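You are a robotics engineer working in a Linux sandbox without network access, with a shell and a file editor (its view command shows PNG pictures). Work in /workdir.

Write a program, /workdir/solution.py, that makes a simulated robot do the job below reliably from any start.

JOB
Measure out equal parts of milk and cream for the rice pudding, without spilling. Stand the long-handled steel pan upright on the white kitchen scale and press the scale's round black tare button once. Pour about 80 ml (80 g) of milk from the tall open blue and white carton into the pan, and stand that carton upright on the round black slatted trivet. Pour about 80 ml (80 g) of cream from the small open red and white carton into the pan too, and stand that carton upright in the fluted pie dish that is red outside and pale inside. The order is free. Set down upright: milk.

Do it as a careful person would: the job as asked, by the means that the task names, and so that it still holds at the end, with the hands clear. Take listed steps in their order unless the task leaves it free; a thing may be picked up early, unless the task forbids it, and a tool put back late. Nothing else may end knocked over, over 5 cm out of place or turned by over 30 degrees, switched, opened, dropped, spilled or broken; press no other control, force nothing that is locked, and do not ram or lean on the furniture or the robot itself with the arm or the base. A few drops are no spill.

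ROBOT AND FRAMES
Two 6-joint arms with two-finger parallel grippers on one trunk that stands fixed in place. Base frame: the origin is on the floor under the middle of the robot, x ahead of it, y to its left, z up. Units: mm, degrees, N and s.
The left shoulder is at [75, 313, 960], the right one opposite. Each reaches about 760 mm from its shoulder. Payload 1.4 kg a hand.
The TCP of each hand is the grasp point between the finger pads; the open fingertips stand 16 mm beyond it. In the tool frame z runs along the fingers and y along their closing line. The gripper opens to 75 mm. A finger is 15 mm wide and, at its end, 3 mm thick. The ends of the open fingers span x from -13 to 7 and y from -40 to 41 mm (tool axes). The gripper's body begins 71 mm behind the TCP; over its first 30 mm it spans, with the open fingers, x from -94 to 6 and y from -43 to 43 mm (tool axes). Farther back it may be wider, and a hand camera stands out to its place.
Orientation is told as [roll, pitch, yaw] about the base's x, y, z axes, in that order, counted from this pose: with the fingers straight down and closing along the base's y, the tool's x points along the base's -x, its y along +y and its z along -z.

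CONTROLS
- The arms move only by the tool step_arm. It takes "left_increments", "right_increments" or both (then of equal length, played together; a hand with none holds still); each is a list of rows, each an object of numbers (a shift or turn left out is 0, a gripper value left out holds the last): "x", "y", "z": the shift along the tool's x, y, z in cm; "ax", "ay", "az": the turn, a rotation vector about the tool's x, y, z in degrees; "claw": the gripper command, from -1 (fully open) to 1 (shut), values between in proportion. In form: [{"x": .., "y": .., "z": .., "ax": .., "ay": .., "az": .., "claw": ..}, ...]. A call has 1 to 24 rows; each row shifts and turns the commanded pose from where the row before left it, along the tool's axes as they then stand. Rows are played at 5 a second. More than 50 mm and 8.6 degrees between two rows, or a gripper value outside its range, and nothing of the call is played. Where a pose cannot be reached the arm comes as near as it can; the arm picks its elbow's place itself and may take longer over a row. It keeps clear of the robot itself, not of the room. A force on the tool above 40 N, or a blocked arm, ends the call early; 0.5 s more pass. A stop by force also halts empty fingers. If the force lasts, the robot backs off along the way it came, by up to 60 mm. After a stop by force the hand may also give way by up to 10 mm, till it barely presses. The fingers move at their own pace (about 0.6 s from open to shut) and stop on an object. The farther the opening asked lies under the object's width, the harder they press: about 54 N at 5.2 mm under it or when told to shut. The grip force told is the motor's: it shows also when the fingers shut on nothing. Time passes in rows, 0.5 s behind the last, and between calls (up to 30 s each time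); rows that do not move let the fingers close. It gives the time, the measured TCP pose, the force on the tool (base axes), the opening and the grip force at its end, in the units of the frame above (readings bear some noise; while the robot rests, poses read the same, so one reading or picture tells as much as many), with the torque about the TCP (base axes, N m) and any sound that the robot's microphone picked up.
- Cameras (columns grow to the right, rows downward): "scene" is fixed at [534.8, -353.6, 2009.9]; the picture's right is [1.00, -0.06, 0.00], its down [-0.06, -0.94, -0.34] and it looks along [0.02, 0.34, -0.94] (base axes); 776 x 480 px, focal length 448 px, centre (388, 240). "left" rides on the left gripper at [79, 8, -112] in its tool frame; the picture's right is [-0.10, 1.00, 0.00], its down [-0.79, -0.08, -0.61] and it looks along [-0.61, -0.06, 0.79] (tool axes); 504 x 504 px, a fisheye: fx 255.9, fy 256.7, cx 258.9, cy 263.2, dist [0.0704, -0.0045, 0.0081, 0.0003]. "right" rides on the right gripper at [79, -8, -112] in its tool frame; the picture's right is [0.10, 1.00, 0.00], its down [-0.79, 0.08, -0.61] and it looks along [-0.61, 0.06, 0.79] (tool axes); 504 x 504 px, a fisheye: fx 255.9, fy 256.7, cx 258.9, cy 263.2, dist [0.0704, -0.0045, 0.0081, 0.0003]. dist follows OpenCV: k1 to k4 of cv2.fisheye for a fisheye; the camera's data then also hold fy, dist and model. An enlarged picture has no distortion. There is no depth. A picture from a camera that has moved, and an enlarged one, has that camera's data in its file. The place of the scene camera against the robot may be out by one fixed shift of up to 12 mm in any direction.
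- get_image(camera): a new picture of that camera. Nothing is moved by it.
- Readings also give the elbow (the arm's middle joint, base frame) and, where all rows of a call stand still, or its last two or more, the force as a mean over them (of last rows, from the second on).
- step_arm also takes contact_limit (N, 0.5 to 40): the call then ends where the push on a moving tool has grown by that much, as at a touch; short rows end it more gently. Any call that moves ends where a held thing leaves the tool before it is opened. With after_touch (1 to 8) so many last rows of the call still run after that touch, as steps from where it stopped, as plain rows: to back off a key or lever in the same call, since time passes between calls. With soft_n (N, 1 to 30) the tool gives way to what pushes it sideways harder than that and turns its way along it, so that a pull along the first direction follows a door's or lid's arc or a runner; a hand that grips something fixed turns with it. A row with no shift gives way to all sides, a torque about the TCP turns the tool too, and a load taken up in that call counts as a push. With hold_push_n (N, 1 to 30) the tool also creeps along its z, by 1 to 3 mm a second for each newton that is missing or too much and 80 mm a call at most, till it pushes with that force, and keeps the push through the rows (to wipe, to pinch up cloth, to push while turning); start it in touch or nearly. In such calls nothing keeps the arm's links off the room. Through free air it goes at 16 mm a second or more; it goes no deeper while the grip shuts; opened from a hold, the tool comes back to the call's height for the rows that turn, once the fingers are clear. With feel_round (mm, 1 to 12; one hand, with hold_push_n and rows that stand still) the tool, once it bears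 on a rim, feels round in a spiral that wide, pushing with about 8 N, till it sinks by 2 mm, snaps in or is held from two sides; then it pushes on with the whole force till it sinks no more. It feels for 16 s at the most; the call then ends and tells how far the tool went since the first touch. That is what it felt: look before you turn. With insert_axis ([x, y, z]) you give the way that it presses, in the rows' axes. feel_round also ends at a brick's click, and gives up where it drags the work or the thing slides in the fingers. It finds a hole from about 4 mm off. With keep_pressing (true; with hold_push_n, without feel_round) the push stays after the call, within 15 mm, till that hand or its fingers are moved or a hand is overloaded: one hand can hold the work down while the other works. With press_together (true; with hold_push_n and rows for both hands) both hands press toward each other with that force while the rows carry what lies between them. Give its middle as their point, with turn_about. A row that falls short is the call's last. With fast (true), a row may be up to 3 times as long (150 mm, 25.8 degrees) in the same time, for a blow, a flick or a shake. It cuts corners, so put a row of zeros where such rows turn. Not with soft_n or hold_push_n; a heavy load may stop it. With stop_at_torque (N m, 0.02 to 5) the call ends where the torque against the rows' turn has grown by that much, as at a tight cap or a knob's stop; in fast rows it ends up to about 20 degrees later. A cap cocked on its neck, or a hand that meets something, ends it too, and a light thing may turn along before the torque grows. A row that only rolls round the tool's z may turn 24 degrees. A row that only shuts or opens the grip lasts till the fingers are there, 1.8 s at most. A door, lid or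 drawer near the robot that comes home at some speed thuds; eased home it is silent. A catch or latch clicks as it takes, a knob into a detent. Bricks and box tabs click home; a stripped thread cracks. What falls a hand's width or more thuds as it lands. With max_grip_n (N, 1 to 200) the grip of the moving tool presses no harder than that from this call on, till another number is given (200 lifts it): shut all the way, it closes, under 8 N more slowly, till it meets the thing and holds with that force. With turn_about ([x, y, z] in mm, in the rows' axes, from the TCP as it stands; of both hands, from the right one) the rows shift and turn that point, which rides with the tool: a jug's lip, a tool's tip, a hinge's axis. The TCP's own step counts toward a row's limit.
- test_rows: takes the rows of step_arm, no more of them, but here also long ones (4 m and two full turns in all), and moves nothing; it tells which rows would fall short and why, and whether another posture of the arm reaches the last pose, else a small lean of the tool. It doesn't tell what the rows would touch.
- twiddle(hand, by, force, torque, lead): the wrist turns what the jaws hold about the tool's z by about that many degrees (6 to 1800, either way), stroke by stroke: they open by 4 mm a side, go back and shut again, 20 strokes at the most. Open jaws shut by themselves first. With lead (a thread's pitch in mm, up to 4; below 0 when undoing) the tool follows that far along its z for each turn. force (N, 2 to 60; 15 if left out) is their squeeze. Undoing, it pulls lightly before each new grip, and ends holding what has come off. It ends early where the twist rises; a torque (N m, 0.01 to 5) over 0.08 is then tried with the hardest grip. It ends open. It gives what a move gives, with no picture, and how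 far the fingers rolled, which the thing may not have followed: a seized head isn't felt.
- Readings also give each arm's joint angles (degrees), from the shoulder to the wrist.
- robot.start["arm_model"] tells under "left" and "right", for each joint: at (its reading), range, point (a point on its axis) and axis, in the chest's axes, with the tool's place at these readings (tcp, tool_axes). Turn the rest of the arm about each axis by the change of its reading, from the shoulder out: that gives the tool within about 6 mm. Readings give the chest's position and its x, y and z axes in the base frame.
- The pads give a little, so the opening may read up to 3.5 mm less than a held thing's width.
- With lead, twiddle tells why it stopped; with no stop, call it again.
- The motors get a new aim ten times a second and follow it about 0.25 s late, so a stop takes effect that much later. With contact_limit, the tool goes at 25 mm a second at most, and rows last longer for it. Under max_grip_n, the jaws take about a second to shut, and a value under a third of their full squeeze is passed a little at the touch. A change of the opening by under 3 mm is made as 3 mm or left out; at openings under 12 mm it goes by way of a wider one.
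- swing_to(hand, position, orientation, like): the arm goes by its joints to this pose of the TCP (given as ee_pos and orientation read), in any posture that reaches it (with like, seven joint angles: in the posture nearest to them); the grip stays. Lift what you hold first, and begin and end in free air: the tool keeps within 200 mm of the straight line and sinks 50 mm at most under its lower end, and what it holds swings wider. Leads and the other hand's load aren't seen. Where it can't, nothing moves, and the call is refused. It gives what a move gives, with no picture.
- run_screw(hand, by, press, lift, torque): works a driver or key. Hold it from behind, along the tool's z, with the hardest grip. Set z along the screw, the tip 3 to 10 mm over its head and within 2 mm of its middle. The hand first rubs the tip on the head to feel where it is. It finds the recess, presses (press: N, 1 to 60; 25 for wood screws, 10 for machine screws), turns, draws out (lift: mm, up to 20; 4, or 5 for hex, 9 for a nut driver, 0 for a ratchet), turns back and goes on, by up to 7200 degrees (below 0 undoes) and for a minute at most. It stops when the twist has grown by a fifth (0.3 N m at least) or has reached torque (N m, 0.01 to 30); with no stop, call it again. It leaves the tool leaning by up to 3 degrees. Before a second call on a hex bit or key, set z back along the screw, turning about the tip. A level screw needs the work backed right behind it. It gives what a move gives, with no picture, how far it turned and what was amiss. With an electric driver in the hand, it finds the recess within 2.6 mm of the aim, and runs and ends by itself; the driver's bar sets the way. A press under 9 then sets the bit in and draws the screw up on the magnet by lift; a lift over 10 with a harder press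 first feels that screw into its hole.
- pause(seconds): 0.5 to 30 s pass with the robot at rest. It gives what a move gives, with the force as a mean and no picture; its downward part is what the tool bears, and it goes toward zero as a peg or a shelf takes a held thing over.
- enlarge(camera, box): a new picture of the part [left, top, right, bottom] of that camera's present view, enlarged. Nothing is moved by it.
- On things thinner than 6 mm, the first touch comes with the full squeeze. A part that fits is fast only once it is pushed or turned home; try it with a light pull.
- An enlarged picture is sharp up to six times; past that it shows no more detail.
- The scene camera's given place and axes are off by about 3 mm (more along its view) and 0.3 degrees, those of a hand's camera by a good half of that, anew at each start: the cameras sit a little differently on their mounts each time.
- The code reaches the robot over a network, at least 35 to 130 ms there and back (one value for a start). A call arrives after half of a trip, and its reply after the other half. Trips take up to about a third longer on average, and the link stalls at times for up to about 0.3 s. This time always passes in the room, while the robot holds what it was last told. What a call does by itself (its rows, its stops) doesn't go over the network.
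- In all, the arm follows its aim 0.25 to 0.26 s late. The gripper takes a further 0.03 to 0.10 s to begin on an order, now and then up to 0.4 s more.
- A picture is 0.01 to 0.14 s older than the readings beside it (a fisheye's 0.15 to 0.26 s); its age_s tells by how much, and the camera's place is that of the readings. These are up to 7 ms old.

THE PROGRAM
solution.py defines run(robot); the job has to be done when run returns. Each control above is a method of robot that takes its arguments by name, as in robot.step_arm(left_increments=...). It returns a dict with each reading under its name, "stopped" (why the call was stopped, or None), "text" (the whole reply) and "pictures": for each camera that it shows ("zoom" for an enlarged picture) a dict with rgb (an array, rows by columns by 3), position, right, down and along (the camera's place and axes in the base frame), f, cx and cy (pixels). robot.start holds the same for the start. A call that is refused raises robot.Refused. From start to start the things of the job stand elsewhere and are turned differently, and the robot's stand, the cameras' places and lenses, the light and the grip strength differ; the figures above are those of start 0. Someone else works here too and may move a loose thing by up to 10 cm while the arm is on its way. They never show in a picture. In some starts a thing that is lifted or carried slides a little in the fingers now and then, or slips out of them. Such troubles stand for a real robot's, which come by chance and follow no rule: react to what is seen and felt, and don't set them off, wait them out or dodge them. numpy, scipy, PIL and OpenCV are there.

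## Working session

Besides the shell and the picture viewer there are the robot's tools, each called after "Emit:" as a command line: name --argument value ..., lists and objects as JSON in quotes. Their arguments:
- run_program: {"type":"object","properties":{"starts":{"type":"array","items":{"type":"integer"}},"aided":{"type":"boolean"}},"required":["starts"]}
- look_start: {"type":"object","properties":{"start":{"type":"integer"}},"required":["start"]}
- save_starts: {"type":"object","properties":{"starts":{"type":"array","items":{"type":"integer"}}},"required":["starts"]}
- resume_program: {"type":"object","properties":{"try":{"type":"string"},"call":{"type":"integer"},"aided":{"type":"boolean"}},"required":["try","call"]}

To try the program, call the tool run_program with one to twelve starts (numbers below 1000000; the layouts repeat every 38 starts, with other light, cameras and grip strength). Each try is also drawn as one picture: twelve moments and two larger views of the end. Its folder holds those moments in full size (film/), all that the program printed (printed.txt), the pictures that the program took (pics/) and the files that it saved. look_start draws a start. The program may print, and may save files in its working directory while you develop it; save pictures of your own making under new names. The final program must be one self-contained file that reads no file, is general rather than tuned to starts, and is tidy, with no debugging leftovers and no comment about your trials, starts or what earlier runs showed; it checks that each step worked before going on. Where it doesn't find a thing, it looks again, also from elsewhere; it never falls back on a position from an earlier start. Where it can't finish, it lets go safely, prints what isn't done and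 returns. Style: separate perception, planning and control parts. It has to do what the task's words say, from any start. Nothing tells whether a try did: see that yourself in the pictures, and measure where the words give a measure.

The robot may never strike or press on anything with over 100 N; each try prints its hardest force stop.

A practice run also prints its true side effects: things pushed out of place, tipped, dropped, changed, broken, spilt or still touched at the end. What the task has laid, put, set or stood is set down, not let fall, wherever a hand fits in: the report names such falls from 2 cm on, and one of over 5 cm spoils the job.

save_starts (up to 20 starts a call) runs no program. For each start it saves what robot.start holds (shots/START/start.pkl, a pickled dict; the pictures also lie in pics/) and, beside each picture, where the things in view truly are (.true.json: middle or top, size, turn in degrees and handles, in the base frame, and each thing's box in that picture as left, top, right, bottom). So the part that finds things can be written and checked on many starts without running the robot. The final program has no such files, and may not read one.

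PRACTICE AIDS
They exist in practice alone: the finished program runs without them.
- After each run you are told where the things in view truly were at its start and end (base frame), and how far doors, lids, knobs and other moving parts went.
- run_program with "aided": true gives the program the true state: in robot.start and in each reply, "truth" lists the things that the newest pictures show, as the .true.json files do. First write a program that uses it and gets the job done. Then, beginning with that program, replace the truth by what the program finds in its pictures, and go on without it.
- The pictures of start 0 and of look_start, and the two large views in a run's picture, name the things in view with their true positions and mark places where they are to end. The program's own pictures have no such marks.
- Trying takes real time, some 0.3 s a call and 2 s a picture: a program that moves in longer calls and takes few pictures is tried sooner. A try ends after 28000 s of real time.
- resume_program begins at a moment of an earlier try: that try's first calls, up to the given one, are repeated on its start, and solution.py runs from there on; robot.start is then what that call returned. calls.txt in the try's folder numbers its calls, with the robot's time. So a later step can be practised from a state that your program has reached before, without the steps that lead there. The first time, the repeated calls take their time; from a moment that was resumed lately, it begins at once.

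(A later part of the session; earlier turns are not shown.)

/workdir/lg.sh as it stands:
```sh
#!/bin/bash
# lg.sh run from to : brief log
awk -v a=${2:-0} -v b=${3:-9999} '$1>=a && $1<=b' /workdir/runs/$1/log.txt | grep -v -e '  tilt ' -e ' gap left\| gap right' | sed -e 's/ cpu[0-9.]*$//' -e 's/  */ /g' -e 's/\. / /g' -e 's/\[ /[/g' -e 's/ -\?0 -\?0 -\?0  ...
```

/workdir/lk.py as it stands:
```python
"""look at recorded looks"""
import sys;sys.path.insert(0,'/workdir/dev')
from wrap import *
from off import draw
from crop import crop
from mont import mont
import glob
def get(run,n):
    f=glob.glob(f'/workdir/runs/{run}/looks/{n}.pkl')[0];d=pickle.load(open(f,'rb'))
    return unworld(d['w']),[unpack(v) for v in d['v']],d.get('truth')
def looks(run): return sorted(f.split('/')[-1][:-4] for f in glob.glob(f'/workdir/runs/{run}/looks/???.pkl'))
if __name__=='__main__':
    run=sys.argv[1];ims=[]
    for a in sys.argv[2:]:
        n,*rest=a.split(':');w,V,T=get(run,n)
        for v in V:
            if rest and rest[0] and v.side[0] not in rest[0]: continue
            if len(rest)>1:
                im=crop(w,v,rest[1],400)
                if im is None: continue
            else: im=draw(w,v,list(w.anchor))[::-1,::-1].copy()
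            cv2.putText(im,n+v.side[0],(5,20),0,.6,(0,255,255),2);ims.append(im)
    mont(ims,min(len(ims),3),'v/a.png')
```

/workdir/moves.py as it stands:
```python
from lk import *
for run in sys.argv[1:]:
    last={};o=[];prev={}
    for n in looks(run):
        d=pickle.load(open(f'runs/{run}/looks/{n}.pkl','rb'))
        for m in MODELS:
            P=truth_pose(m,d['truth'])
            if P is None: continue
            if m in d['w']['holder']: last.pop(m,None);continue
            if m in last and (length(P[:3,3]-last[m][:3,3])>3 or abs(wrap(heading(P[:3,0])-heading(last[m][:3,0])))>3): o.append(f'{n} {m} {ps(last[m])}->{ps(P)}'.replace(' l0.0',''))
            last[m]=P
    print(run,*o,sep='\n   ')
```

Emit:
run_program --starts '[33,34,35,37,56,61,70,54,76,42,63,68]' --aided true

```text
start 33: the program ran to its end; ended at 514 s after 468 calls; force stops 0; side effects: none; picture: runs/024_start33/film.png
truly, at the start (base frame, mm): milk pan middle [483.0, 325.0, 949.0], turned 90.0 degrees; kitchen scale pan top [588.0, -20.0, 918.0], turned -90.0 degrees; kitchen scale tare button middle [484.0, -75.0, 919.0], slid to -0.0 (shut 0.0, open 2.0); milk carton middle [649.0, 149.0, 1016.0], turned 177.0 degrees; trivet middle [615.0, 330.0, 909.0], turned -90.0 degrees; heavy cream carton middle [492.0, -290.0, 966.0], turned -93.0 degrees; pie dish middle [709.0, -264.0, 922.0], turned 90.0 degrees; lid middle [450.0, 650.0, 905.0], turned -90.0 degrees; lid middle [450.0, 750.0, 905.0], turned -90.0 degrees; dish cupboard drawer middle [596.0, -276.0, 779.0], slid to -0.0 (shut 0.0, open 465.0); salt shaker middle [666.0, 606.0, 935.0], turned -90.0 degrees; kitchen scale middle [570.0, -20.0, 909.0], turned -90.0 degrees; cinnamon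 sugar jar middle [694.0, 470.0, 981.0], turned -90.0 degrees; left pantry cupboard door middle [401.0, 648.0, 510.0], turned to 0.0 degrees (shut 0.0, open 108.0); slow cooker dial middle [703.0, 350.0, 943.0], turned to 0.0 degrees (shut 0.0, open 180.0); mixing bowl middle [711.0, 726.0, 974.0], turned -90.0 degrees
truly, at the end (base frame, mm): milk pan middle [661.0, -12.0, 967.0], turned 8.0 degrees; kitchen scale tare button middle [484.0, -75.0, 919.0], slid to -0.0 (shut 0.0, open 2.0); milk carton middle [628.0, 347.0, 1034.0], turned 173.0 degrees; trivet middle [621.0, 333.0, 909.0], turned -88.0 degrees; heavy cream carton middle [682.0, -251.0, 973.0], turned -112.0 degrees; pie dish middle [709.0, -264.0, 922.0], turned 90.0 degrees
truly, parts that move: kitchen scale tare button slides from 0 (shut) to 2 (open) mm: -0 at the start, -0 to 2 on the way, -0 at the end; dish cupboard drawer slides from 0 (shut) to 465 (open) mm: -0 at the start, -0 to -0 on the way, -0 at the end; left pantry cupboard door turns from 0 (shut) to 108 (open) degrees: 0 at the start, 0 to 0 on the way, 0 at the end; slow cooker dial turns from 0 (shut) to 180 (open) degrees: 0 at the start, 0 to 0 on the way, 0 at the end
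Done: 79 g of milk and 82 g of cream are in the pan.

start 34: the program ran to its end; ended at 545 s after 472 calls; force stops 0; side effects: none; picture: runs/024_start34/film.png
truly, at the start (base frame, mm): milk pan middle [483.0, 325.0, 949.0], turned 90.0 degrees; kitchen scale pan top [588.0, -20.0, 918.0], turned -90.0 degrees; kitchen scale tare button middle [484.0, -75.0, 919.0], slid to -0.0 (shut 0.0, open 2.0); milk carton middle [626.0, 169.0, 1016.0], turned 168.0 degrees; trivet middle [615.0, 330.0, 909.0], turned -90.0 degrees; heavy cream carton middle [456.0, -228.0, 966.0], turned -44.0 degrees; pie dish middle [726.0, -255.0, 922.0], turned 93.0 degrees; lid middle [450.0, 750.0, 905.0], turned -90.0 degrees; dish cupboard drawer middle [596.0, -276.0, 779.0], slid to -0.0 (shut 0.0, open 465.0); salt shaker middle [666.0, 606.0, 935.0], turned -90.0 degrees; kitchen scale middle [570.0, -20.0, 909.0], turned -90.0 degrees; cinnamon sugar jar middle [694.0, 470.0, 981.0], turned -90.0 degrees; left pantry cupboard door middle [401.0, 648.0, 510.0], turned to 0.0 degrees (shut 0.0, open 108.0); slow cooker dial middle [703.0, 350.0, 943.0], turned to 0.0 degrees (shut 0.0, open 180.0); mixing bowl middle [711.0, 726.0, 974.0], turned -90.0 degrees; mesh strainer middle [670.0, 759.0, 1018.0], turned -38.0 degrees
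truly, at the end (base frame, mm): milk pan middle [662.0, -23.0, 967.0], turned 0.0 degrees; kitchen scale pan top [588.0, -20.0, 918.0], turned -90.0 degrees; kitchen scale tare button middle [484.0, -75.0, 919.0], slid to -0.0 (shut 0.0, open 2.0); milk carton middle [626.0, 339.0, 1034.0], turned 147.0 degrees; trivet middle [615.0, 330.0, 909.0], turned -90.0 degrees; heavy cream carton middle [693.0, -249.0, 973.0], turned -9.0 degrees; pie dish middle [726.0, -255.0, 922.0], turned 93.0 degrees
truly, parts that move: kitchen scale tare button slides from 0 (shut) to 2 (open) mm: -0 at the start, -0 to 2 on the way, -0 at the end; dish cupboard drawer slides from 0 (shut) to 465 (open) mm: -0 at the start, -0 to -0 on the way, -0 at the end; left pantry cupboard door turns from 0 (shut) to 108 (open) degrees: 0 at the start, 0 to 0 on the way, 0 at the end; slow cooker dial turns from 0 (shut) to 180 (open) degrees: 0 at the start, 0 to 0 on the way, 0 at the end
Done: 82 g of milk and 81 g of cream are in the pan.

start 35: the program ran to its end; ended at 540 s after 466 calls; force stops 0; side effects: none; picture: runs/024_start35/film.png
truly, at the start (base frame, mm): milk pan middle [483.0, 325.0, 949.0], turned 90.0 degrees; kitchen scale pan top [588.0, -20.0, 918.0], turned -90.0 degrees; kitchen scale tare button middle [484.0, -75.0, 919.0], slid to -0.0 (shut 0.0, open 2.0); milk carton middle [584.0, 124.0, 1016.0], turned 93.0 degrees; trivet middle [615.0, 330.0, 909.0], turned -90.0 degrees; heavy cream carton middle [510.0, -178.0, 966.0], turned -2.0 degrees; pie dish middle [734.0, -298.0, 922.0], turned 84.0 degrees; lid middle [450.0, 750.0, 905.0], turned -90.0 degrees; dish cupboard drawer middle [596.0, -276.0, 779.0], slid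 to -0.0 (shut 0.0, open 465.0); kitchen scale middle [570.0, -20.0, 909.0], turned -90.0 degrees; left pantry cupboard door middle [401.0, 648.0, 510.0], turned to 0.0 degrees (shut 0.0, open 108.0); cinnamon sugar jar middle [694.0, 470.0, 981.0], turned -90.0 degrees; slow cooker dial middle [703.0, 350.0, 943.0], turned to 0.0 degrees (shut 0.0, open 180.0); mixing bowl middle [711.0, 726.0, 974.0], turned -90.0 degrees; mesh strainer middle [670.0, 759.0, 1018.0], turned -38.0 degrees
truly, at the end (base frame, mm): milk pan middle [660.0, -34.0, 967.0], turned -8.0 degrees; kitchen scale tare button middle [484.0, -75.0, 919.0], slid to -0.0 (shut 0.0, open 2.0); milk carton middle [622.0, 339.0, 1034.0], turned 72.0 degrees; trivet middle [621.0, 332.0, 909.0], turned -89.0 degrees; heavy cream carton middle [704.0, -303.0, 973.0], turned 11.0 degrees; pie dish middle [734.0, -298.0, 922.0], turned 84.0 degrees; kitchen scale middle [570.0, -20.0, 909.0], turned -90.0 degrees
truly, parts that move: kitchen scale tare button slides from 0 (shut) to 2 (open) mm: -0 at the start, -0 to 2 on the way, -0 at the end; dish cupboard drawer slides from 0 (shut) to 465 (open) mm: -0 at the start, -0 to -0 on the way, -0 at the end; left pantry cupboard door turns from 0 (shut) to 108 (open) degrees: 0 at the start, 0 to 0 on the way, 0 at the end; slow cooker dial turns from 0 (shut) to 180 (open) degrees: 0 at the start, 0 to 0 on the way, 0 at the end
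Done: 78 g of milk and 80 g of cream are in the pan.

start 37: the program ran to its end; ended at 556 s after 481 calls; force stops 0; side effects: none; picture: runs/024_start37/film.png
truly, at the start (base frame, mm): milk pan middle [483.0, 225.0, 949.0], turned 90.0 degrees; kitchen scale pan top [588.0, -120.0, 918.0], turned -90.0 degrees; kitchen scale tare button middle [484.0, -175.0, 919.0], slid to -0.0 (shut 0.0, open 2.0); milk carton middle [628.0, 27.0, 1016.0], turned 25.0 degrees; trivet middle [615.0, 230.0, 909.0], turned -90.0 degrees; heavy cream carton middle [485.0, -358.0, 966.0], turned 148.0 degrees; pie dish middle [685.0, -401.0, 922.0], turned 169.0 degrees; lid middle [450.0, 550.0, 905.0], turned -90.0 degrees; dish cupboard drawer middle [596.0, -376.0, 779.0], slid to -0.0 (shut 0.0, open 465.0); kitchen scale middle [570.0, -120.0, 909.0], turned -90.0 degrees; lid middle [450.0, 650.0, 905.0], turned -90.0 degrees; cinnamon sugar jar middle [694.0, 370.0, 981.0], turned -90.0 degrees; slow cooker dial middle [703.0, 250.0, 943.0], turned to 0.0 degrees (shut 0.0, open 180.0); salt shaker middle [666.0, 506.0, 935.0], turned -90.0 degrees; right pantry cupboard door middle [401.0, 98.0, 510.0], turned to 0.0 degrees (shut 0.0, open 108.0)
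truly, at the end (base frame, mm): milk pan middle [660.0, -120.0, 967.0], turned 2.0 degrees; kitchen scale tare button middle [484.0, -175.0, 919.0], slid to -0.0 (shut 0.0, open 2.0); milk carton middle [622.0, 237.0, 1034.0], turned 61.0 degrees; trivet middle [615.0, 230.0, 909.0], turned -90.0 degrees; heavy cream carton middle [657.0, -387.0, 973.0], turned 158.0 degrees; pie dish middle [685.0, -401.0, 922.0], turned 169.0 degrees; kitchen scale middle [570.0, -120.0, 909.0], turned -90.0 degrees; lid middle [450.0, 550.0, 905.0], turned -90.0 degrees
truly, parts that move: kitchen scale tare button slides from 0 (shut) to 2 (open) mm: -0 at the start, -0 to 2 on the way, -0 at the end; dish cupboard drawer slides from 0 (shut) to 465 (open) mm: -0 at the start, -0 to -0 on the way, -0 at the end; slow cooker dial turns from 0 (shut) to 180 (open) degrees: 0 at the start, 0 to 0 on the way, 0 at the end; right pantry cupboard door turns from 0 (shut) to 108 (open) degrees: 0 at the start, 0 to 0 on the way, 0 at the end
Done: 80 g of milk and 81 g of cream are in the pan.

start 56: the program ran to its end; ended at 545 s after 479 calls; force stops 0; side effects: none; picture: runs/024_start56/film.png
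truly, at the start (base frame, mm): milk pan middle [483.0, 325.0, 949.0], turned 90.0 degrees; kitchen scale pan top [588.0, -20.0, 918.0], turned -90.0 degrees; kitchen scale tare button middle [484.0, -75.0, 919.0], slid to -0.0 (shut 0.0, open 2.0); milk carton middle [631.0, 135.0, 1016.0], turned 17.0 degrees; trivet middle [615.0, 330.0, 909.0], turned -90.0 degrees; heavy cream carton middle [491.0, -357.0, 966.0], turned 129.0 degrees; pie dish middle [716.0, -274.0, 922.0], turned -169.0 degrees; lid middle [450.0, 750.0, 905.0], turned -90.0 degrees; dish cupboard drawer middle [596.0, -276.0, 779.0], slid to -0.0 (shut 0.0, open 465.0); kitchen scale middle [570.0, -20.0, 909.0], turned -90.0 degrees; cinnamon sugar jar middle [694.0, 470.0, 981.0], turned -90.0 degrees; left pantry cupboard door middle [401.0, 648.0, 510.0], turned to 0.0 degrees (shut 0.0, open 108.0); slow cooker dial middle [703.0, 350.0, 943.0], turned to 0.0 degrees (shut 0.0, open 180.0); mixing bowl middle [711.0, 726.0, 974.0], turned -90.0 degrees; mesh strainer middle [670.0, 759.0, 1018.0], turned -38.0 degrees
truly, at the end (base frame, mm): milk pan middle [665.0, -16.0, 967.0], turned 5.0 degrees; kitchen scale tare button middle [484.0, -75.0, 919.0], slid to -0.0 (shut 0.0, open 2.0); milk carton middle [623.0, 338.0, 1034.0], turned 5.0 degrees; trivet middle [616.0, 330.0, 909.0], turned -90.0 degrees; heavy cream carton middle [691.0, -295.0, 973.0], turned -140.0 degrees; pie dish middle [716.0, -274.0, 922.0], turned -169.0 degrees; kitchen scale middle [570.0, -20.0, 909.0], turned -90.0 degrees
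truly, parts that move: kitchen scale tare button slides from 0 (shut) to 2 (open) mm: -0 at the start, -0 to 1.9 on the way, -0 at the end; dish cupboard drawer slides from 0 (shut) to 465 (open) mm: -0 at the start, -0 to -0 on the way, -0 at the end; left pantry cupboard door turns from 0 (shut) to 108 (open) degrees: 0 at the start, 0 to 0 on the way, 0 at the end; slow cooker dial turns from 0 (shut) to 180 (open) degrees: 0 at the start, 0 to 0 on the way, 0 at the end
Done: 80 g of milk and 81 g of cream are in the pan.

start 61: the program ran to its end; ended at 536 s after 480 calls; force stops 0; side effects: none; picture: runs/024_start61/film.png
truly, at the start (base frame, mm): milk pan middle [483.0, 325.0, 949.0], turned 90.0 degrees; kitchen scale pan top [588.0, -20.0, 918.0], turned -90.0 degrees; kitchen scale tare button middle [484.0, -75.0, 919.0], slid to -0.0 (shut 0.0, open 2.0); milk carton middle [623.0, 117.0, 1016.0], turned 10.0 degrees; trivet middle [615.0, 330.0, 909.0], turned -90.0 degrees; heavy cream carton middle [514.0, -328.0, 966.0], turned -75.0 degrees; pie dish middle [710.0, -310.0, 922.0], turned -90.0 degrees; lid middle [450.0, 750.0, 905.0], turned -90.0 degrees; dish cupboard drawer middle [596.0, -276.0, 779.0], slid to -0.0 (shut 0.0, open 465.0); salt shaker middle [666.0, 606.0, 935.0], turned -90.0 degrees; kitchen scale middle [570.0, -20.0, 909.0], turned -90.0 degrees; cinnamon sugar jar middle [694.0, 470.0, 981.0], turned -90.0 degrees; left pantry cupboard door middle [401.0, 648.0, 510.0], turned to 0.0 degrees (shut 0.0, open 108.0); slow cooker dial middle [703.0, 350.0, 943.0], turned to 0.0 degrees (shut 0.0, open 180.0); mixing bowl middle [711.0, 726.0, 974.0], turned -90.0 degrees; mesh strainer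 middle [670.0, 759.0, 1018.0], turned -38.0 degrees
truly, at the end (base frame, mm): milk pan middle [666.0, -6.0, 967.0], turned 14.0 degrees; kitchen scale tare button middle [484.0, -75.0, 919.0], slid to -0.0 (shut 0.0, open 2.0); milk carton middle [622.0, 340.0, 1034.0], turned -33.0 degrees; trivet middle [615.0, 330.0, 909.0], turned -90.0 degrees; heavy cream carton middle [694.0, -307.0, 973.0], turned -103.0 degrees; pie dish middle [710.0, -310.0, 922.0], turned -90.0 degrees
truly, parts that move: kitchen scale tare button slides from 0 (shut) to 2 (open) mm: -0 at the start, -0 to 2 on the way, -0 at the end; dish cupboard drawer slides from 0 (shut) to 465 (open) mm: -0 at the start, -0 to -0 on the way, -0 at the end; left pantry cupboard door turns from 0 (shut) to 108 (open) degrees: 0 at the start, 0 to 0 on the way, 0 at the end; slow cooker dial turns from 0 (shut) to 180 (open) degrees: 0 at the start, 0 to 0 on the way, 0 at the end
Done: 80 g of milk and 80 g of cream are in the pan.

start 70: the program ran to its end; ended at 539 s after 477 calls; force stops 0; side effects: none; picture: runs/024_start70/film.png
truly, at the start (base frame, mm): milk pan middle [483.0, 325.0, 949.0], turned 90.0 degrees; kitchen scale pan top [588.0, -20.0, 918.0], turned -90.0 degrees; kitchen scale tare button middle [484.0, -75.0, 919.0], slid to -0.0 (shut 0.0, open 2.0); milk carton middle [627.0, 179.0, 1016.0], turned -22.0 degrees; trivet middle [615.0, 330.0, 909.0], turned -90.0 degrees; heavy cream carton middle [502.0, -276.0, 966.0], turned 54.0 degrees; pie dish middle [717.0, -291.0, 922.0], turned -89.0 degrees; lid middle [450.0, 650.0, 905.0], turned -90.0 degrees; lid middle [450.0, 750.0, 905.0], turned -90.0 degrees; dish cupboard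 drawer middle [596.0, -276.0, 779.0], slid to -0.0 (shut 0.0, open 465.0); salt shaker middle [666.0, 606.0, 935.0], turned -90.0 degrees; kitchen scale middle [570.0, -20.0, 909.0], turned -90.0 degrees; cinnamon sugar jar middle [694.0, 470.0, 981.0], turned -90.0 degrees; left pantry cupboard door middle [401.0, 648.0, 510.0], turned to 0.0 degrees (shut 0.0, open 108.0); slow cooker dial middle [703.0, 350.0, 943.0], turned to 0.0 degrees (shut 0.0, open 180.0); mixing bowl middle [711.0, 726.0, 974.0], turned -90.0 degrees
truly, at the end (base frame, mm): milk pan middle [662.0, -24.0, 967.0], turned 0.0 degrees; kitchen scale pan top [588.0, -20.0, 918.0], turned -90.0 degrees; kitchen scale tare button middle [484.0, -75.0, 919.0], slid to -0.0 (shut 0.0, open 2.0); milk carton middle [618.0, 343.0, 1034.0], turned -32.0 degrees; trivet middle [615.0, 330.0, 909.0], turned -90.0 degrees; heavy cream carton middle [687.0, -282.0, 973.0], turned 77.0 degrees; pie dish middle [717.0, -291.0, 922.0], turned -89.0 degrees; kitchen scale middle [570.0, -20.0, 909.0], turned -90.0 degrees
truly, parts that move: kitchen scale tare button slides from 0 (shut) to 2 (open) mm: -0 at the start, -0 to 2 on the way, -0 at the end; dish cupboard drawer slides from 0 (shut) to 465 (open) mm: -0 at the start, -0 to -0 on the way, -0 at the end; left pantry cupboard door turns from 0 (shut) to 108 (open) degrees: 0 at the start, 0 to 0 on the way, 0 at the end; slow cooker dial turns from 0 (shut) to 180 (open) degrees: 0 at the start, 0 to 0 on the way, 0 at the end
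Done: 80 g of milk and 80 g of cream are in the pan.

start 54: the program ran to its end; ended at 535 s after 488 calls; force stops 0; side effects: none; picture: runs/024_start54/film.png
truly, at the start (base frame, mm): milk pan middle [483.0, 375.0, 949.0], turned 90.0 degrees; kitchen scale pan top [588.0, 30.0, 918.0], turned -90.0 degrees; kitchen scale tare button middle [484.0, -25.0, 919.0], slid to -0.0 (shut 0.0, open 2.0); milk carton middle [629.0, 226.0, 1016.0], turned 71.0 degrees; trivet middle [615.0, 380.0, 909.0], turned -90.0 degrees; heavy cream carton middle [420.0, -229.0, 966.0], turned 163.0 degrees; pie dish middle [671.0, -202.0, 922.0], turned 3.0 degrees; lid middle [450.0, 700.0, 905.0], turned -90.0 degrees; lid middle [450.0, 800.0, 905.0], turned -90.0 degrees; dish cupboard drawer middle [596.0, -226.0, 779.0], slid to -0.0 (shut 0.0, open 465.0); salt shaker middle [666.0, 656.0, 935.0], turned -90.0 degrees; left pantry cupboard door middle [401.0, 698.0, 510.0], turned to 0.0 degrees (shut 0.0, open 108.0); cinnamon sugar jar middle [694.0, 520.0, 981.0], turned -90.0 degrees
truly, at the end (base frame, mm): milk pan middle [663.0, 31.0, 967.0], turned 1.0 degrees; kitchen scale tare button middle [484.0, -25.0, 919.0], slid to -0.0 (shut 0.0, open 2.0); milk carton middle [626.0, 391.0, 1034.0], turned 113.0 degrees; trivet middle [617.0, 381.0, 909.0], turned -90.0 degrees; heavy cream carton middle [640.0, -216.0, 973.0], turned -159.0 degrees; pie dish middle [671.0, -202.0, 922.0], turned 3.0 degrees; kitchen scale middle [570.0, 30.0, 909.0], turned -90.0 degrees
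truly, parts that move: kitchen scale tare button slides from 0 (shut) to 2 (open) mm: -0 at the start, -0 to 2 on the way, -0 at the end; dish cupboard drawer slides from 0 (shut) to 465 (open) mm: -0 at the start, -0 to -0 on the way, -0 at the end; left pantry cupboard door turns from 0 (shut) to 108 (open) degrees: 0 at the start, 0 to 0 on the way, 0 at the end; slow cooker dial turns from 0 (shut) to 180 (open) degrees: 0 at the start, 0 to 0 on the way, 0 at the end
Done: 81 g of milk and 79 g of cream are in the pan.

start 76: the program ran to its end; ended at 253 s after 176 calls; force stops 0; side effects: none; picture: runs/024_start76/film.png
truly, at the start (base frame, mm): milk pan middle [486.0, 325.0, 949.0], turned 90.0 degrees; kitchen scale pan top [588.0, -20.0, 918.0], turned -90.0 degrees; kitchen scale tare button middle [484.0, -75.0, 919.0], slid to -0.0 (shut 0.0, open 2.0); milk carton middle [633.0, 146.0, 1016.0], turned -35.0 degrees; trivet middle [615.0, 330.0, 909.0], turned -90.0 degrees; heavy cream carton middle [537.0, -383.0, 966.0], turned 95.0 degrees; pie dish middle [739.0, -264.0, 922.0], turned -93.0 degrees; lid middle [450.0, 650.0, 905.0], turned -90.0 degrees; lid middle [450.0, 750.0, 905.0], turned -90.0 degrees; dish cupboard drawer middle [596.0, -276.0, 779.0], slid to -0.0 (shut 0.0, open 465.0); salt shaker middle [666.0, 606.0, 935.0], turned -90.0 degrees; cinnamon sugar jar middle [694.0, 470.0, 981.0], turned -90.0 degrees; kitchen scale middle [570.0, -20.0, 909.0], turned -90.0 degrees; left pantry cupboard door middle [401.0, 648.0, 510.0], turned to 0.0 degrees (shut 0.0, open 108.0); slow cooker dial middle [703.0, 350.0, 943.0], turned to 0.0 degrees (shut 0.0, open 180.0); mixing bowl middle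 [711.0, 726.0, 974.0], turned -90.0 degrees
truly, at the end (base frame, mm): milk pan middle [486.0, 258.0, 949.0], turned 90.0 degrees; kitchen scale pan top [588.0, -20.0, 918.0], turned -90.0 degrees; kitchen scale tare button middle [484.0, -75.0, 919.0], slid to -0.0 (shut 0.0, open 2.0); milk carton middle [633.0, 146.0, 1016.0], turned -35.0 degrees; trivet middle [616.0, 330.0, 909.0], turned -90.0 degrees; heavy cream carton middle [537.0, -383.0, 966.0], turned 95.0 degrees; pie dish middle [739.0, -264.0, 922.0], turned -93.0 degrees
truly, parts that move: kitchen scale tare button slides from 0 (shut) to 2 (open) mm: -0 at the start, -0 to -0 on the way, -0 at the end; dish cupboard drawer slides from 0 (shut) to 465 (open) mm: -0 at the start, -0 to -0 on the way, -0 at the end; left pantry cupboard door turns from 0 (shut) to 108 (open) degrees: 0 at the start, 0 to 0 on the way, 0 at the end; slow cooker dial turns from 0 (shut) to 180 (open) degrees: 0 at the start, 0 to 0 on the way, 0 at the end
Stopped: a move was stopped: stopped in row 3 (left hand): the arm was blocked; the commanded pose is now the measured one.
Not done: the pan is not on the scale; the milk is not on the trivet; the cream is not on the dish; the scale is not tared; 0 g of milk are measured out, not 80 g; 0 g of cream are measured out, not 80 g.

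start 42: the program ran to its end; ended at 517 s after 476 calls; force stops 0; side effects: none; picture: runs/024_start42/film.png
truly, at the start (base frame, mm): milk pan middle [483.0, 125.0, 949.0], turned 90.0 degrees; kitchen scale tare button middle [484.0, -275.0, 919.0], slid to -0.0 (shut 0.0, open 2.0); milk carton middle [621.0, -64.0, 1016.0], turned 13.0 degrees; trivet middle [615.0, 130.0, 909.0], turned -90.0 degrees; heavy cream carton middle [460.0, -391.0, 966.0], turned 166.0 degrees; pie dish middle [735.0, -462.0, 922.0], turned 86.0 degrees; lid middle [450.0, 450.0, 905.0], turned -90.0 degrees; kitchen scale middle [570.0, -220.0, 909.0], turned -90.0 degrees; lid middle [450.0, 550.0, 905.0], turned -90.0 degrees; dish cupboard drawer middle [596.0, -476.0, 779.0], slid to -0.0 (shut 0.0, open 465.0); salt shaker middle [666.0, 406.0, 935.0], turned -90.0 degrees; cinnamon sugar jar middle [694.0, 270.0, 981.0], turned -90.0 degrees; left pantry cupboard door middle [401.0, 448.0, 510.0], turned to 0.0 degrees (shut 0.0, open 108.0); slow cooker dial middle [703.0, 150.0, 943.0], turned to 0.0 degrees (shut 0.0, open 180.0)
truly, at the end (base frame, mm): milk pan middle [664.0, -216.0, 967.0], turned 4.0 degrees; kitchen scale tare button middle [484.0, -275.0, 919.0], slid to -0.0 (shut 0.0, open 2.0); milk carton middle [624.0, 129.0, 1034.0], turned 48.0 degrees; trivet middle [615.0, 130.0, 909.0], turned -90.0 degrees; heavy cream carton middle [705.0, -446.0, 973.0], turned 154.0 degrees; pie dish middle [735.0, -462.0, 922.0], turned 85.0 degrees; lid middle [450.0, 450.0, 905.0], turned -90.0 degrees; kitchen scale middle [570.0, -220.0, 909.0], turned -90.0 degrees; lid middle [450.0, 550.0, 905.0], turned -90.0 degrees
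truly, parts that move: kitchen scale tare button slides from 0 (shut) to 2 (open) mm: -0 at the start, -0 to 2 on the way, -0 at the end; dish cupboard drawer slides from 0 (shut) to 465 (open) mm: -0 at the start, -0 to -0 on the way, -0 at the end; left pantry cupboard door turns from 0 (shut) to 108 (open) degrees: 0 at the start, 0 to 0 on the way, 0 at the end; slow cooker dial turns from 0 (shut) to 180 (open) degrees: 0 at the start, 0 to 0 on the way, 0 at the end
Done: 78 g of milk and 80 g of cream are in the pan.

start 63: the program ran to its end; ended at 542 s after 496 calls; force stops 0; side effects: none; picture: runs/024_start63/film.png
truly, at the start (base frame, mm): milk pan middle [583.0, 325.0, 949.0], turned 90.0 degrees; kitchen scale pan top [688.0, -20.0, 918.0], turned -90.0 degrees; kitchen scale tare button middle [584.0, -75.0, 919.0], slid to -0.0 (shut 0.0, open 2.0); milk carton middle [738.0, 153.0, 1016.0], turned -102.0 degrees; trivet middle [715.0, 330.0, 909.0], turned -90.0 degrees; heavy cream carton middle [574.0, -173.0, 966.0], turned -107.0 degrees; pie dish middle [833.0, -305.0, 922.0], turned 78.0 degrees; lid middle [550.0, 650.0, 905.0], turned -90.0 degrees; lid middle [550.0, 750.0, 905.0], turned -90.0 degrees; dish cupboard drawer middle [696.0, -276.0, 779.0], slid to -0.0 (shut 0.0, open 465.0); kitchen scale middle [670.0, -20.0, 909.0], turned -90.0 degrees; left pantry cupboard door middle [501.0, 648.0, 510.0], turned to 0.0 degrees (shut 0.0, open 108.0)
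truly, at the end (base frame, mm): milk pan middle [752.0, -21.0, 967.0], turned -2.0 degrees; milk carton middle [716.0, 340.0, 1034.0], turned -100.0 degrees; trivet middle [715.0, 330.0, 909.0], turned -90.0 degrees; heavy cream carton middle [781.0, -292.0, 973.0], turned -103.0 degrees; pie dish middle [833.0, -305.0, 922.0], turned 78.0 degrees
truly, parts that move: kitchen scale tare button slides from 0 (shut) to 2 (open) mm: -0 at the start, -0 to 2 on the way, -0 at the end; dish cupboard drawer slides from 0 (shut) to 465 (open) mm: -0 at the start, -0 to -0 on the way, -0 at the end; left pantry cupboard door turns from 0 (shut) to 108 (open) degrees: 0 at the start, 0 to 0 on the way, 0 at the end; slow cooker dial turns from 0 (shut) to 180 (open) degrees: 0 at the start, 0 to 0 on the way, 0 at the end
Done: 79 g of milk and 82 g of cream are in the pan.

start 68: the program ran to its end; ended at 550 s after 483 calls; force stops 0; side effects: none; picture: runs/024_start68/film.png
truly, at the start (base frame, mm): milk pan middle [583.0, 325.0, 949.0], turned 90.0 degrees; kitchen scale pan top [688.0, -20.0, 918.0], turned -90.0 degrees; kitchen scale tare button middle [584.0, -75.0, 919.0], slid to -0.0 (shut 0.0, open 2.0); milk carton middle [706.0, 186.0, 1016.0], turned 86.0 degrees; trivet middle [715.0, 330.0, 909.0], turned -90.0 degrees; heavy cream carton middle [519.0, -202.0, 966.0], turned 52.0 degrees; pie dish middle [792.0, -293.0, 922.0], turned 17.0 degrees; lid middle [550.0, 750.0, 905.0], turned -90.0 degrees; dish cupboard drawer middle [696.0, -276.0, 779.0], slid to -0.0 (shut 0.0, open 465.0); kitchen scale middle [670.0, -20.0, 909.0], turned -90.0 degrees; left pantry cupboard door middle [501.0, 648.0, 510.0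], turned to 0.0 degrees (shut 0.0, open 108.0)
truly, at the end (base frame, mm): milk pan middle [743.0, -8.0, 967.0], turned 3.0 degrees; kitchen scale tare button middle [584.0, -75.0, 919.0], slid to -0.0 (shut 0.0, open 2.0); milk carton middle [723.0, 336.0, 1034.0], turned 80.0 degrees; trivet middle [715.0, 330.0, 909.0], turned -90.0 degrees; heavy cream carton middle [752.0, -293.0, 973.0], turned 88.0 degrees; pie dish middle [792.0, -293.0, 922.0], turned 17.0 degrees
truly, parts that move: kitchen scale tare button slides from 0 (shut) to 2 (open) mm: -0 at the start, -0 to 2 on the way, -0 at the end; dish cupboard drawer slides from 0 (shut) to 465 (open) mm: -0 at the start, -0 to -0 on the way, -0 at the end; left pantry cupboard door turns from 0 (shut) to 108 (open) degrees: 0 at the start, 0 to 0 on the way, 0 at the end; slow cooker dial turns from 0 (shut) to 180 (open) degrees: 0 at the start, 0 to 0 on the way, 0 at the end
Done: 80 g of milk and 80 g of cream are in the pan.
```

```bash
cd /workdir; grep '!!!\|NEED' runs/024_start*/log.txt | grep -v start76 | cut -c1-170; W=250 ./lg.sh 024_start76 0 110 | grep -v '!!!'; python moves.py $(ls runs | grep ^024)
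```

```text
runs/024_start34/log.txt:459 531.2   NEED cream
runs/024_start37/log.txt:468 542.8   NEED cream
runs/024_start63/log.txt:483 527.8   NEED cream
 31 35.1 survey dis 741:105 mil 892:111 cre 424:102/104 sca 1216:103/103 pan 912:71 tri 336:111
 31 35.1 left [0 0.5 -0.2 6.9 -1.6 0.6 20.4 -3.4 -7.5]
 31 35.1 right [0.2 0.4 -0.3 0.4 1.9 -2.4 -10.5 2.7 3.1]
 31 35.1 dish[731 -272 900|0 l0.1][739 -264 900|-93 l0.0] milk[628 138 900|55 l0.0][633 146 900|-35 l0.0] cream[527 -388 900|4 l0.0][537 -383 900|95 l0.0] scale[563 -26 900|-1 l0.1][570 -20 900|0 l0.0] pan[476 245 900|86 l0.0][484 250 900|90 l0.0] tr
 31 35.1 TAKE pan
 31 35.1 grip 2.8 left (-59 -22 61|-68 34 12)
 31 35.1 PARK right
 32 66.1 route left (295 254 1161|-13 55 -3) (494 184 1043|18 34 12)
 36 71.2 look dis 78:106 mil 129:112 cre 49:103 sca 137:95 pan 142:87 tri 34:100 Dl[-0.3 1.4 0.8]
 37 73.9 go left [0.7 -0.3 0 0.1 0.3 0.2] gap34
 39 75.9 trim left off [1.4 0.3 1.6] bias [0 -0.2 0.4 -0.7 0.3 0 ] F0.0
 42 77.0 look dis 77:106 mil 117:118 cre 49:104 sca 138:96 pan 147:102 tri 15:94 
 43 78.6 go left [-2.3 -0.7 0.2 -0.1 -0.7 -0.4] gap34
 45 80.6 trim left off [-2 0.5 -5.4] bias [0 -0.2 0.5 -0 0.2 -0.2] F0.0
 48 81.6 look dis 79:108 mil 114:112 cre 49:104 sca 138:98 pan 146:93 tri 13:114 
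 49 83.5 go left [5.6 0.4 1.7 -0.3 0.7 0.9] gap34
 50 85.4 go left [3.3 1.4 -0.1 -0.1 0.6 0.8] gap34
 55 89.9 bear left off [-1 0.4 -2.4] F3.8
 56 92.0 go left [2.2 -0.1 0.7 0.2 -0.1 0.1] gap7
 59 95.0 trim left off [0.5 -1.8 -0.3] bias [0 -0.1 -0 0.3 0.5 0.1] F3.8
 62 96.0 look dis 78:108 mil 105:115 cre 49:105 sca 139:99 pan 117:93/92 tri 14:106 Dpan[0.4 -3 3 -1.4 -1.5 0.9] held[483 241 948|88 l2.0] F3.8 gap7.4 true tilt 1
 62 96.0 PARK right
 62 96.0 LEAVE pan scale [580 -27 918|-0 l0.1]
 62 96.0 route left (496 183 1004|19 35 12) (460 -33 1055|4 35 11) (376 -128 1022|-21 35 12) (419 -121 1005|-37 35 11) (522 -43 1005|-70 37 11)
 66 104.7 look dis 126:107 mil 17:111 cre 72:104 sca 182:92 pan 127:106/102 tri 19:81 Dl[-0.1 0.1 -3.2] held[461 26 997|73 l0.8] F3.8 gap7.4 true tilt 0
 70 110.0 look dis 66:106 mil 26:59/44/14/41/49 cre 102:102 sca 28:107 pan 115:104/104 tri 0:0 Dl[-0.8 1.4 -2.8] held[403 -71 965|48 l1.8] F3.8 gap7.4 true tilt 1
 74 115.5 look dis 57:107 mil 9:44 cre 96:102 sca 29:98 pan 117:98/71 tri 9:133 held[460 -75 949|32 l1.6] F3.8 gap7.4 true tilt 1
 78 121.4 look dis 57:107 mil 18:110 cre 76:108 sca 139:94 pan 124:106/100 tri 29:121 Dsca[-3.2 0.3 -0 -0 0 0.1] Dtri[6.3 3.1 0] held[583 -24 951|0 l1.3] F3.8 gap7.4 true tilt 2
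 79 124.2 go left [0.9 2 0.8 -0.5 0.3 -0.3] gap7
 80 125.7 STOPPED stopped in row 2 (left hand): the arm was blocked; the commanded pose is now the measured one time: 125.7
 81 126.5 PARK right
 81 126.5 LEAVE pan scale [579 -26 918|-1 l0.1]
 81 126.5 route left (514 -39 981|-72 39 6) (523 -43 1005|-70 36 10)
 85 129.1 look dis 57:106 mil 16:110 cre 75:110 sca 139:97 pan 126:98/79 tri 27:116 held[582 -27 947|-1 l0.3] F3.8 gap7.4 true tilt 1
 86 131.8 go left [2.2 -0.9 3.5 0.2 0.3 -0.2] gap7
 87 133.2 STOPPED stopped in row 2 (left hand): the arm was blocked; the commanded pose is now the measured one time: 133.2
 88 134.0 PARK right
 88 134.0 LEAVE pan scale [579 -26 918|-0 l0.1]
 88 134.0 route left (512 -37 979|-72 39 6) (522 -43 1006|-70 36 10)
 89 136.0 STOPPED stopped in row 3 (left hand): the arm was blocked; the commanded pose is now the measured one time: 136.0
 90 136.8 PARK right
 90 136.8 LEAVE pan scale [579 -26 918|-0 l0.1]
 90 136.8 route left (509 -37 983|-73 40 4) (522 -43 1006|-70 36 10)
 91 138.7 STOPPED stopped in row 3 (left hand): the arm was blocked; the commanded pose is now the measured one time: 138.7
 92 139.4 PARK right
 92 139.4 LEAVE pan scale [579 -26 918|-0 l0.1]
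 92 139.4 route left (508 -35 983|-73 40 4) (522 -43 1006|-70 36 10)
 93 141.6 STOPPED stopped in row 4 (left hand): the arm was blocked; the commanded pose is now the measured one time: 141.6
 94 142.4 PARK right
 94 142.4 LEAVE pan scale [579 -26 918|-0 l0.1]
 94 142.4 route left (510 -37 982|-72 40 4) (522 -43 1006|-70 36 10)
 95 144.3 STOPPED stopped in row 3 (left hand): the arm was blocked; the commanded pose is now the measured one time: 144.3
 96 145.1 PARK right
 96 145.1 LEAVE pan scale [579 -26 918|-0 l0.1]
 96 145.1 route left (511 -35 982|-72 40 4) (522 -43 1006|-70 36 10)
 97 147.0 STOPPED stopped in row 3 (left hand): the arm was blocked; the commanded pose is now the measured one time: 147.0
 98 147.8 PARK right
 98 147.8 LEAVE pan scale [579 -26 918|-0 l0.1]
 98 147.8 route left (510 -38 982|-73 40 4) (522 -43 1006|-70 36 10)
 99 149.7 STOPPED stopped in row 3 (left hand): the arm was blocked; the commanded pose is now the measured one time: 149.7
100 150.5 PARK right
100 150.5 LEAVE pan scale [579 -26 918|-0 l0.1]
100 150.5 route left (510 -37 983|-73 40 4) (522 -43 1006|-70 36 10)
101 152.4 STOPPED stopped in row 3 (left hand): the arm was blocked; the commanded pose is now the measured one time: 152.4
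102 153.2 PARK right
102 153.2 LEAVE pan scale [579 -26 918|-0 l0.1]
102 153.2 route left (511 -37 982|-73 40 4) (522 -43 1006|-70 36 10)
106 155.7 look dis 57:105 mil 16:96 cre 75:111 sca 139:97 pan 132:84/76 tri 27:116 held[582 -27 944|-1 l0.2] F3.8 gap7.1 true tilt 0
107 159.0 STOPPED stopped in row 3 (left hand): the arm was blocked; the commanded pose is now the measured one time: 159.0
108 159.8 PARK right
108 159.8 LEAVE pan scale [579 -27 918|-0 l0.1]
108 159.8 route left (511 -39 979|-71 39 6) (521 -43 1007|-69 36 10)
109 162.0 STOPPED stopped in row 4 (left hand): the arm was blocked; the commanded pose is now the measured one time: 162.0
110 162.8 PARK right
110 162.8 LEAVE pan scale [579 -27 918|-0 l0.1]
110 162.8 route left (509 -35 985|-71 40 4) (521 -43 1007|-69 36 10)
024_start33
   054 trivet [615 330 900|-90]->[621 333 900|-88]
024_start34
024_start35
   055 trivet [615 330 900|-90]->[621 332 900|-89]
024_start37
024_start42
024_start54
024_start56
024_start61
024_start63
024_start68
024_start70
024_start76
```

```bash
cd /workdir && cat dev/blk.py | head -70; for r in 020 021 022; do echo == $r; cut -c1-220 runs/${r}_start0/printed.txt | head -40; done; grep -A12 'STOPPED' runs/024_start76/log.txt | head -16 | cut -c1-250
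```

```text
import sys,pickle;sys.path.insert(0,'/workdir')
from sol import *
np.set_printoptions(precision=1,suppress=True,linewidth=200)
def run(robot):
    f=open('log.txt','w')
    def log(*a): print(*a,file=f,flush=True)
    h='left';d=pickle.load(open('/workdir/runs/019_start0/looks/081s.pkl','rb'))
    A=Arm(h,robot.start);A.claw=1.0;A.force=4.0;A.point=d['arms'][h].point
    def show(tag,r):
        A.read(r);d=to_vector(inverse(A.reading)@A.command)
        log(tag,'t%.1f'%r['time'],A.reading[:3,3],'d %.1f a %.1f'%(length(d[:3]),length(d[3:])),arm_joints(h,A.command)-A.joints,np.array(r['left_wrist_force']),r['stopped'])
    def sync(aim):
        q=aim-A.force*A.give(aim);tool=arm_frames(h,q)[-1]
        att=Rotation.from_matrix((tool@FINGERS_DOWN)[:3,:3]).as_euler("xyz",degrees=True)
        r=robot.swing_to(hand=h,position=tool[:3,3].tolist(),orientation=att.tolist(),like=np.insert(q,2,0.0).tolist())
        A.restart(aim);A.command=tool;show('sync',r);log('   ',r['text'][:150].replace('\n',' / '),'...',r['text'][-250:].replace('\n',' / '))
    show('start',robot.start)
    sync(A.joints)
    def move(tag,v,n):
        T=arm_frames(h,A.aim)[-1];aim0=A.aim
        rows=[x for k in range(1,n+1) for x in A.rows(arm_joints(h,shift(*np.array(v)*k/n)@T))]
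        r=robot.step_arm(left_increments=rows+[{}]);show(tag+str(v)+'/%d'%n,r)
        if r['stopped']:
            log('   ',r['text'][-400:].replace('\n',' / '));sync(A.aim)
    for k in range(4): move('up',(0,0,5),1)
    move('up',(0,0,20),4)
    move('dn',(0,0,-20),4)
    move('up',(0,0,15),1)
    move('dn',(0,0,-15),1)
    move('up',(0,0,30),1)
    move('dn',(0,0,-30),1)
    move('x',(-25,0,0),1)
    move('x',(25,0,0),1)
    move('y',(0,-25,0),5)
    move('up',(0,0,30),6)
== 020
== 021
== 022
 80 125.7 STOPPED stopped in row 2 (left hand): the arm was blocked; the commanded pose is now the measured one time: 125.7
left_ee_pos: [517.2, -44.0, 1014.1]
left_orientation: [20.6, -54.4, -91.3]
left_wrist_force: [-1.7, 1.0, -2.0]
left_ft_torque: [-0.08, 0.26, 0.04]
left_finger_gap: 7.4
left_grasp_force: 54.0
left_joint angles: [31.1, 31.6, 0.0, 71.7, 25.3, 60.9, -35.4]
left_elbow: [196.0, 217.8, 1185.0]
right_ee_pos: [302.3, -258.1, 1184.6]
right_orientation: [-0.6, -42.0, 10.6]
right_wrist_force: [-0.
 81 126.5 !!! Setback a move was stopped: stopped in row 2 (left hand): the arm was blocked; the commanded pose is now the measured one
--
 87 133.2 STOPPED stopped in row 2 (left hand): the arm was blocked; the commanded pose is now the measured one time: 133.2
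left_ee_pos: [515.7, -43.6, 1014.0]
```

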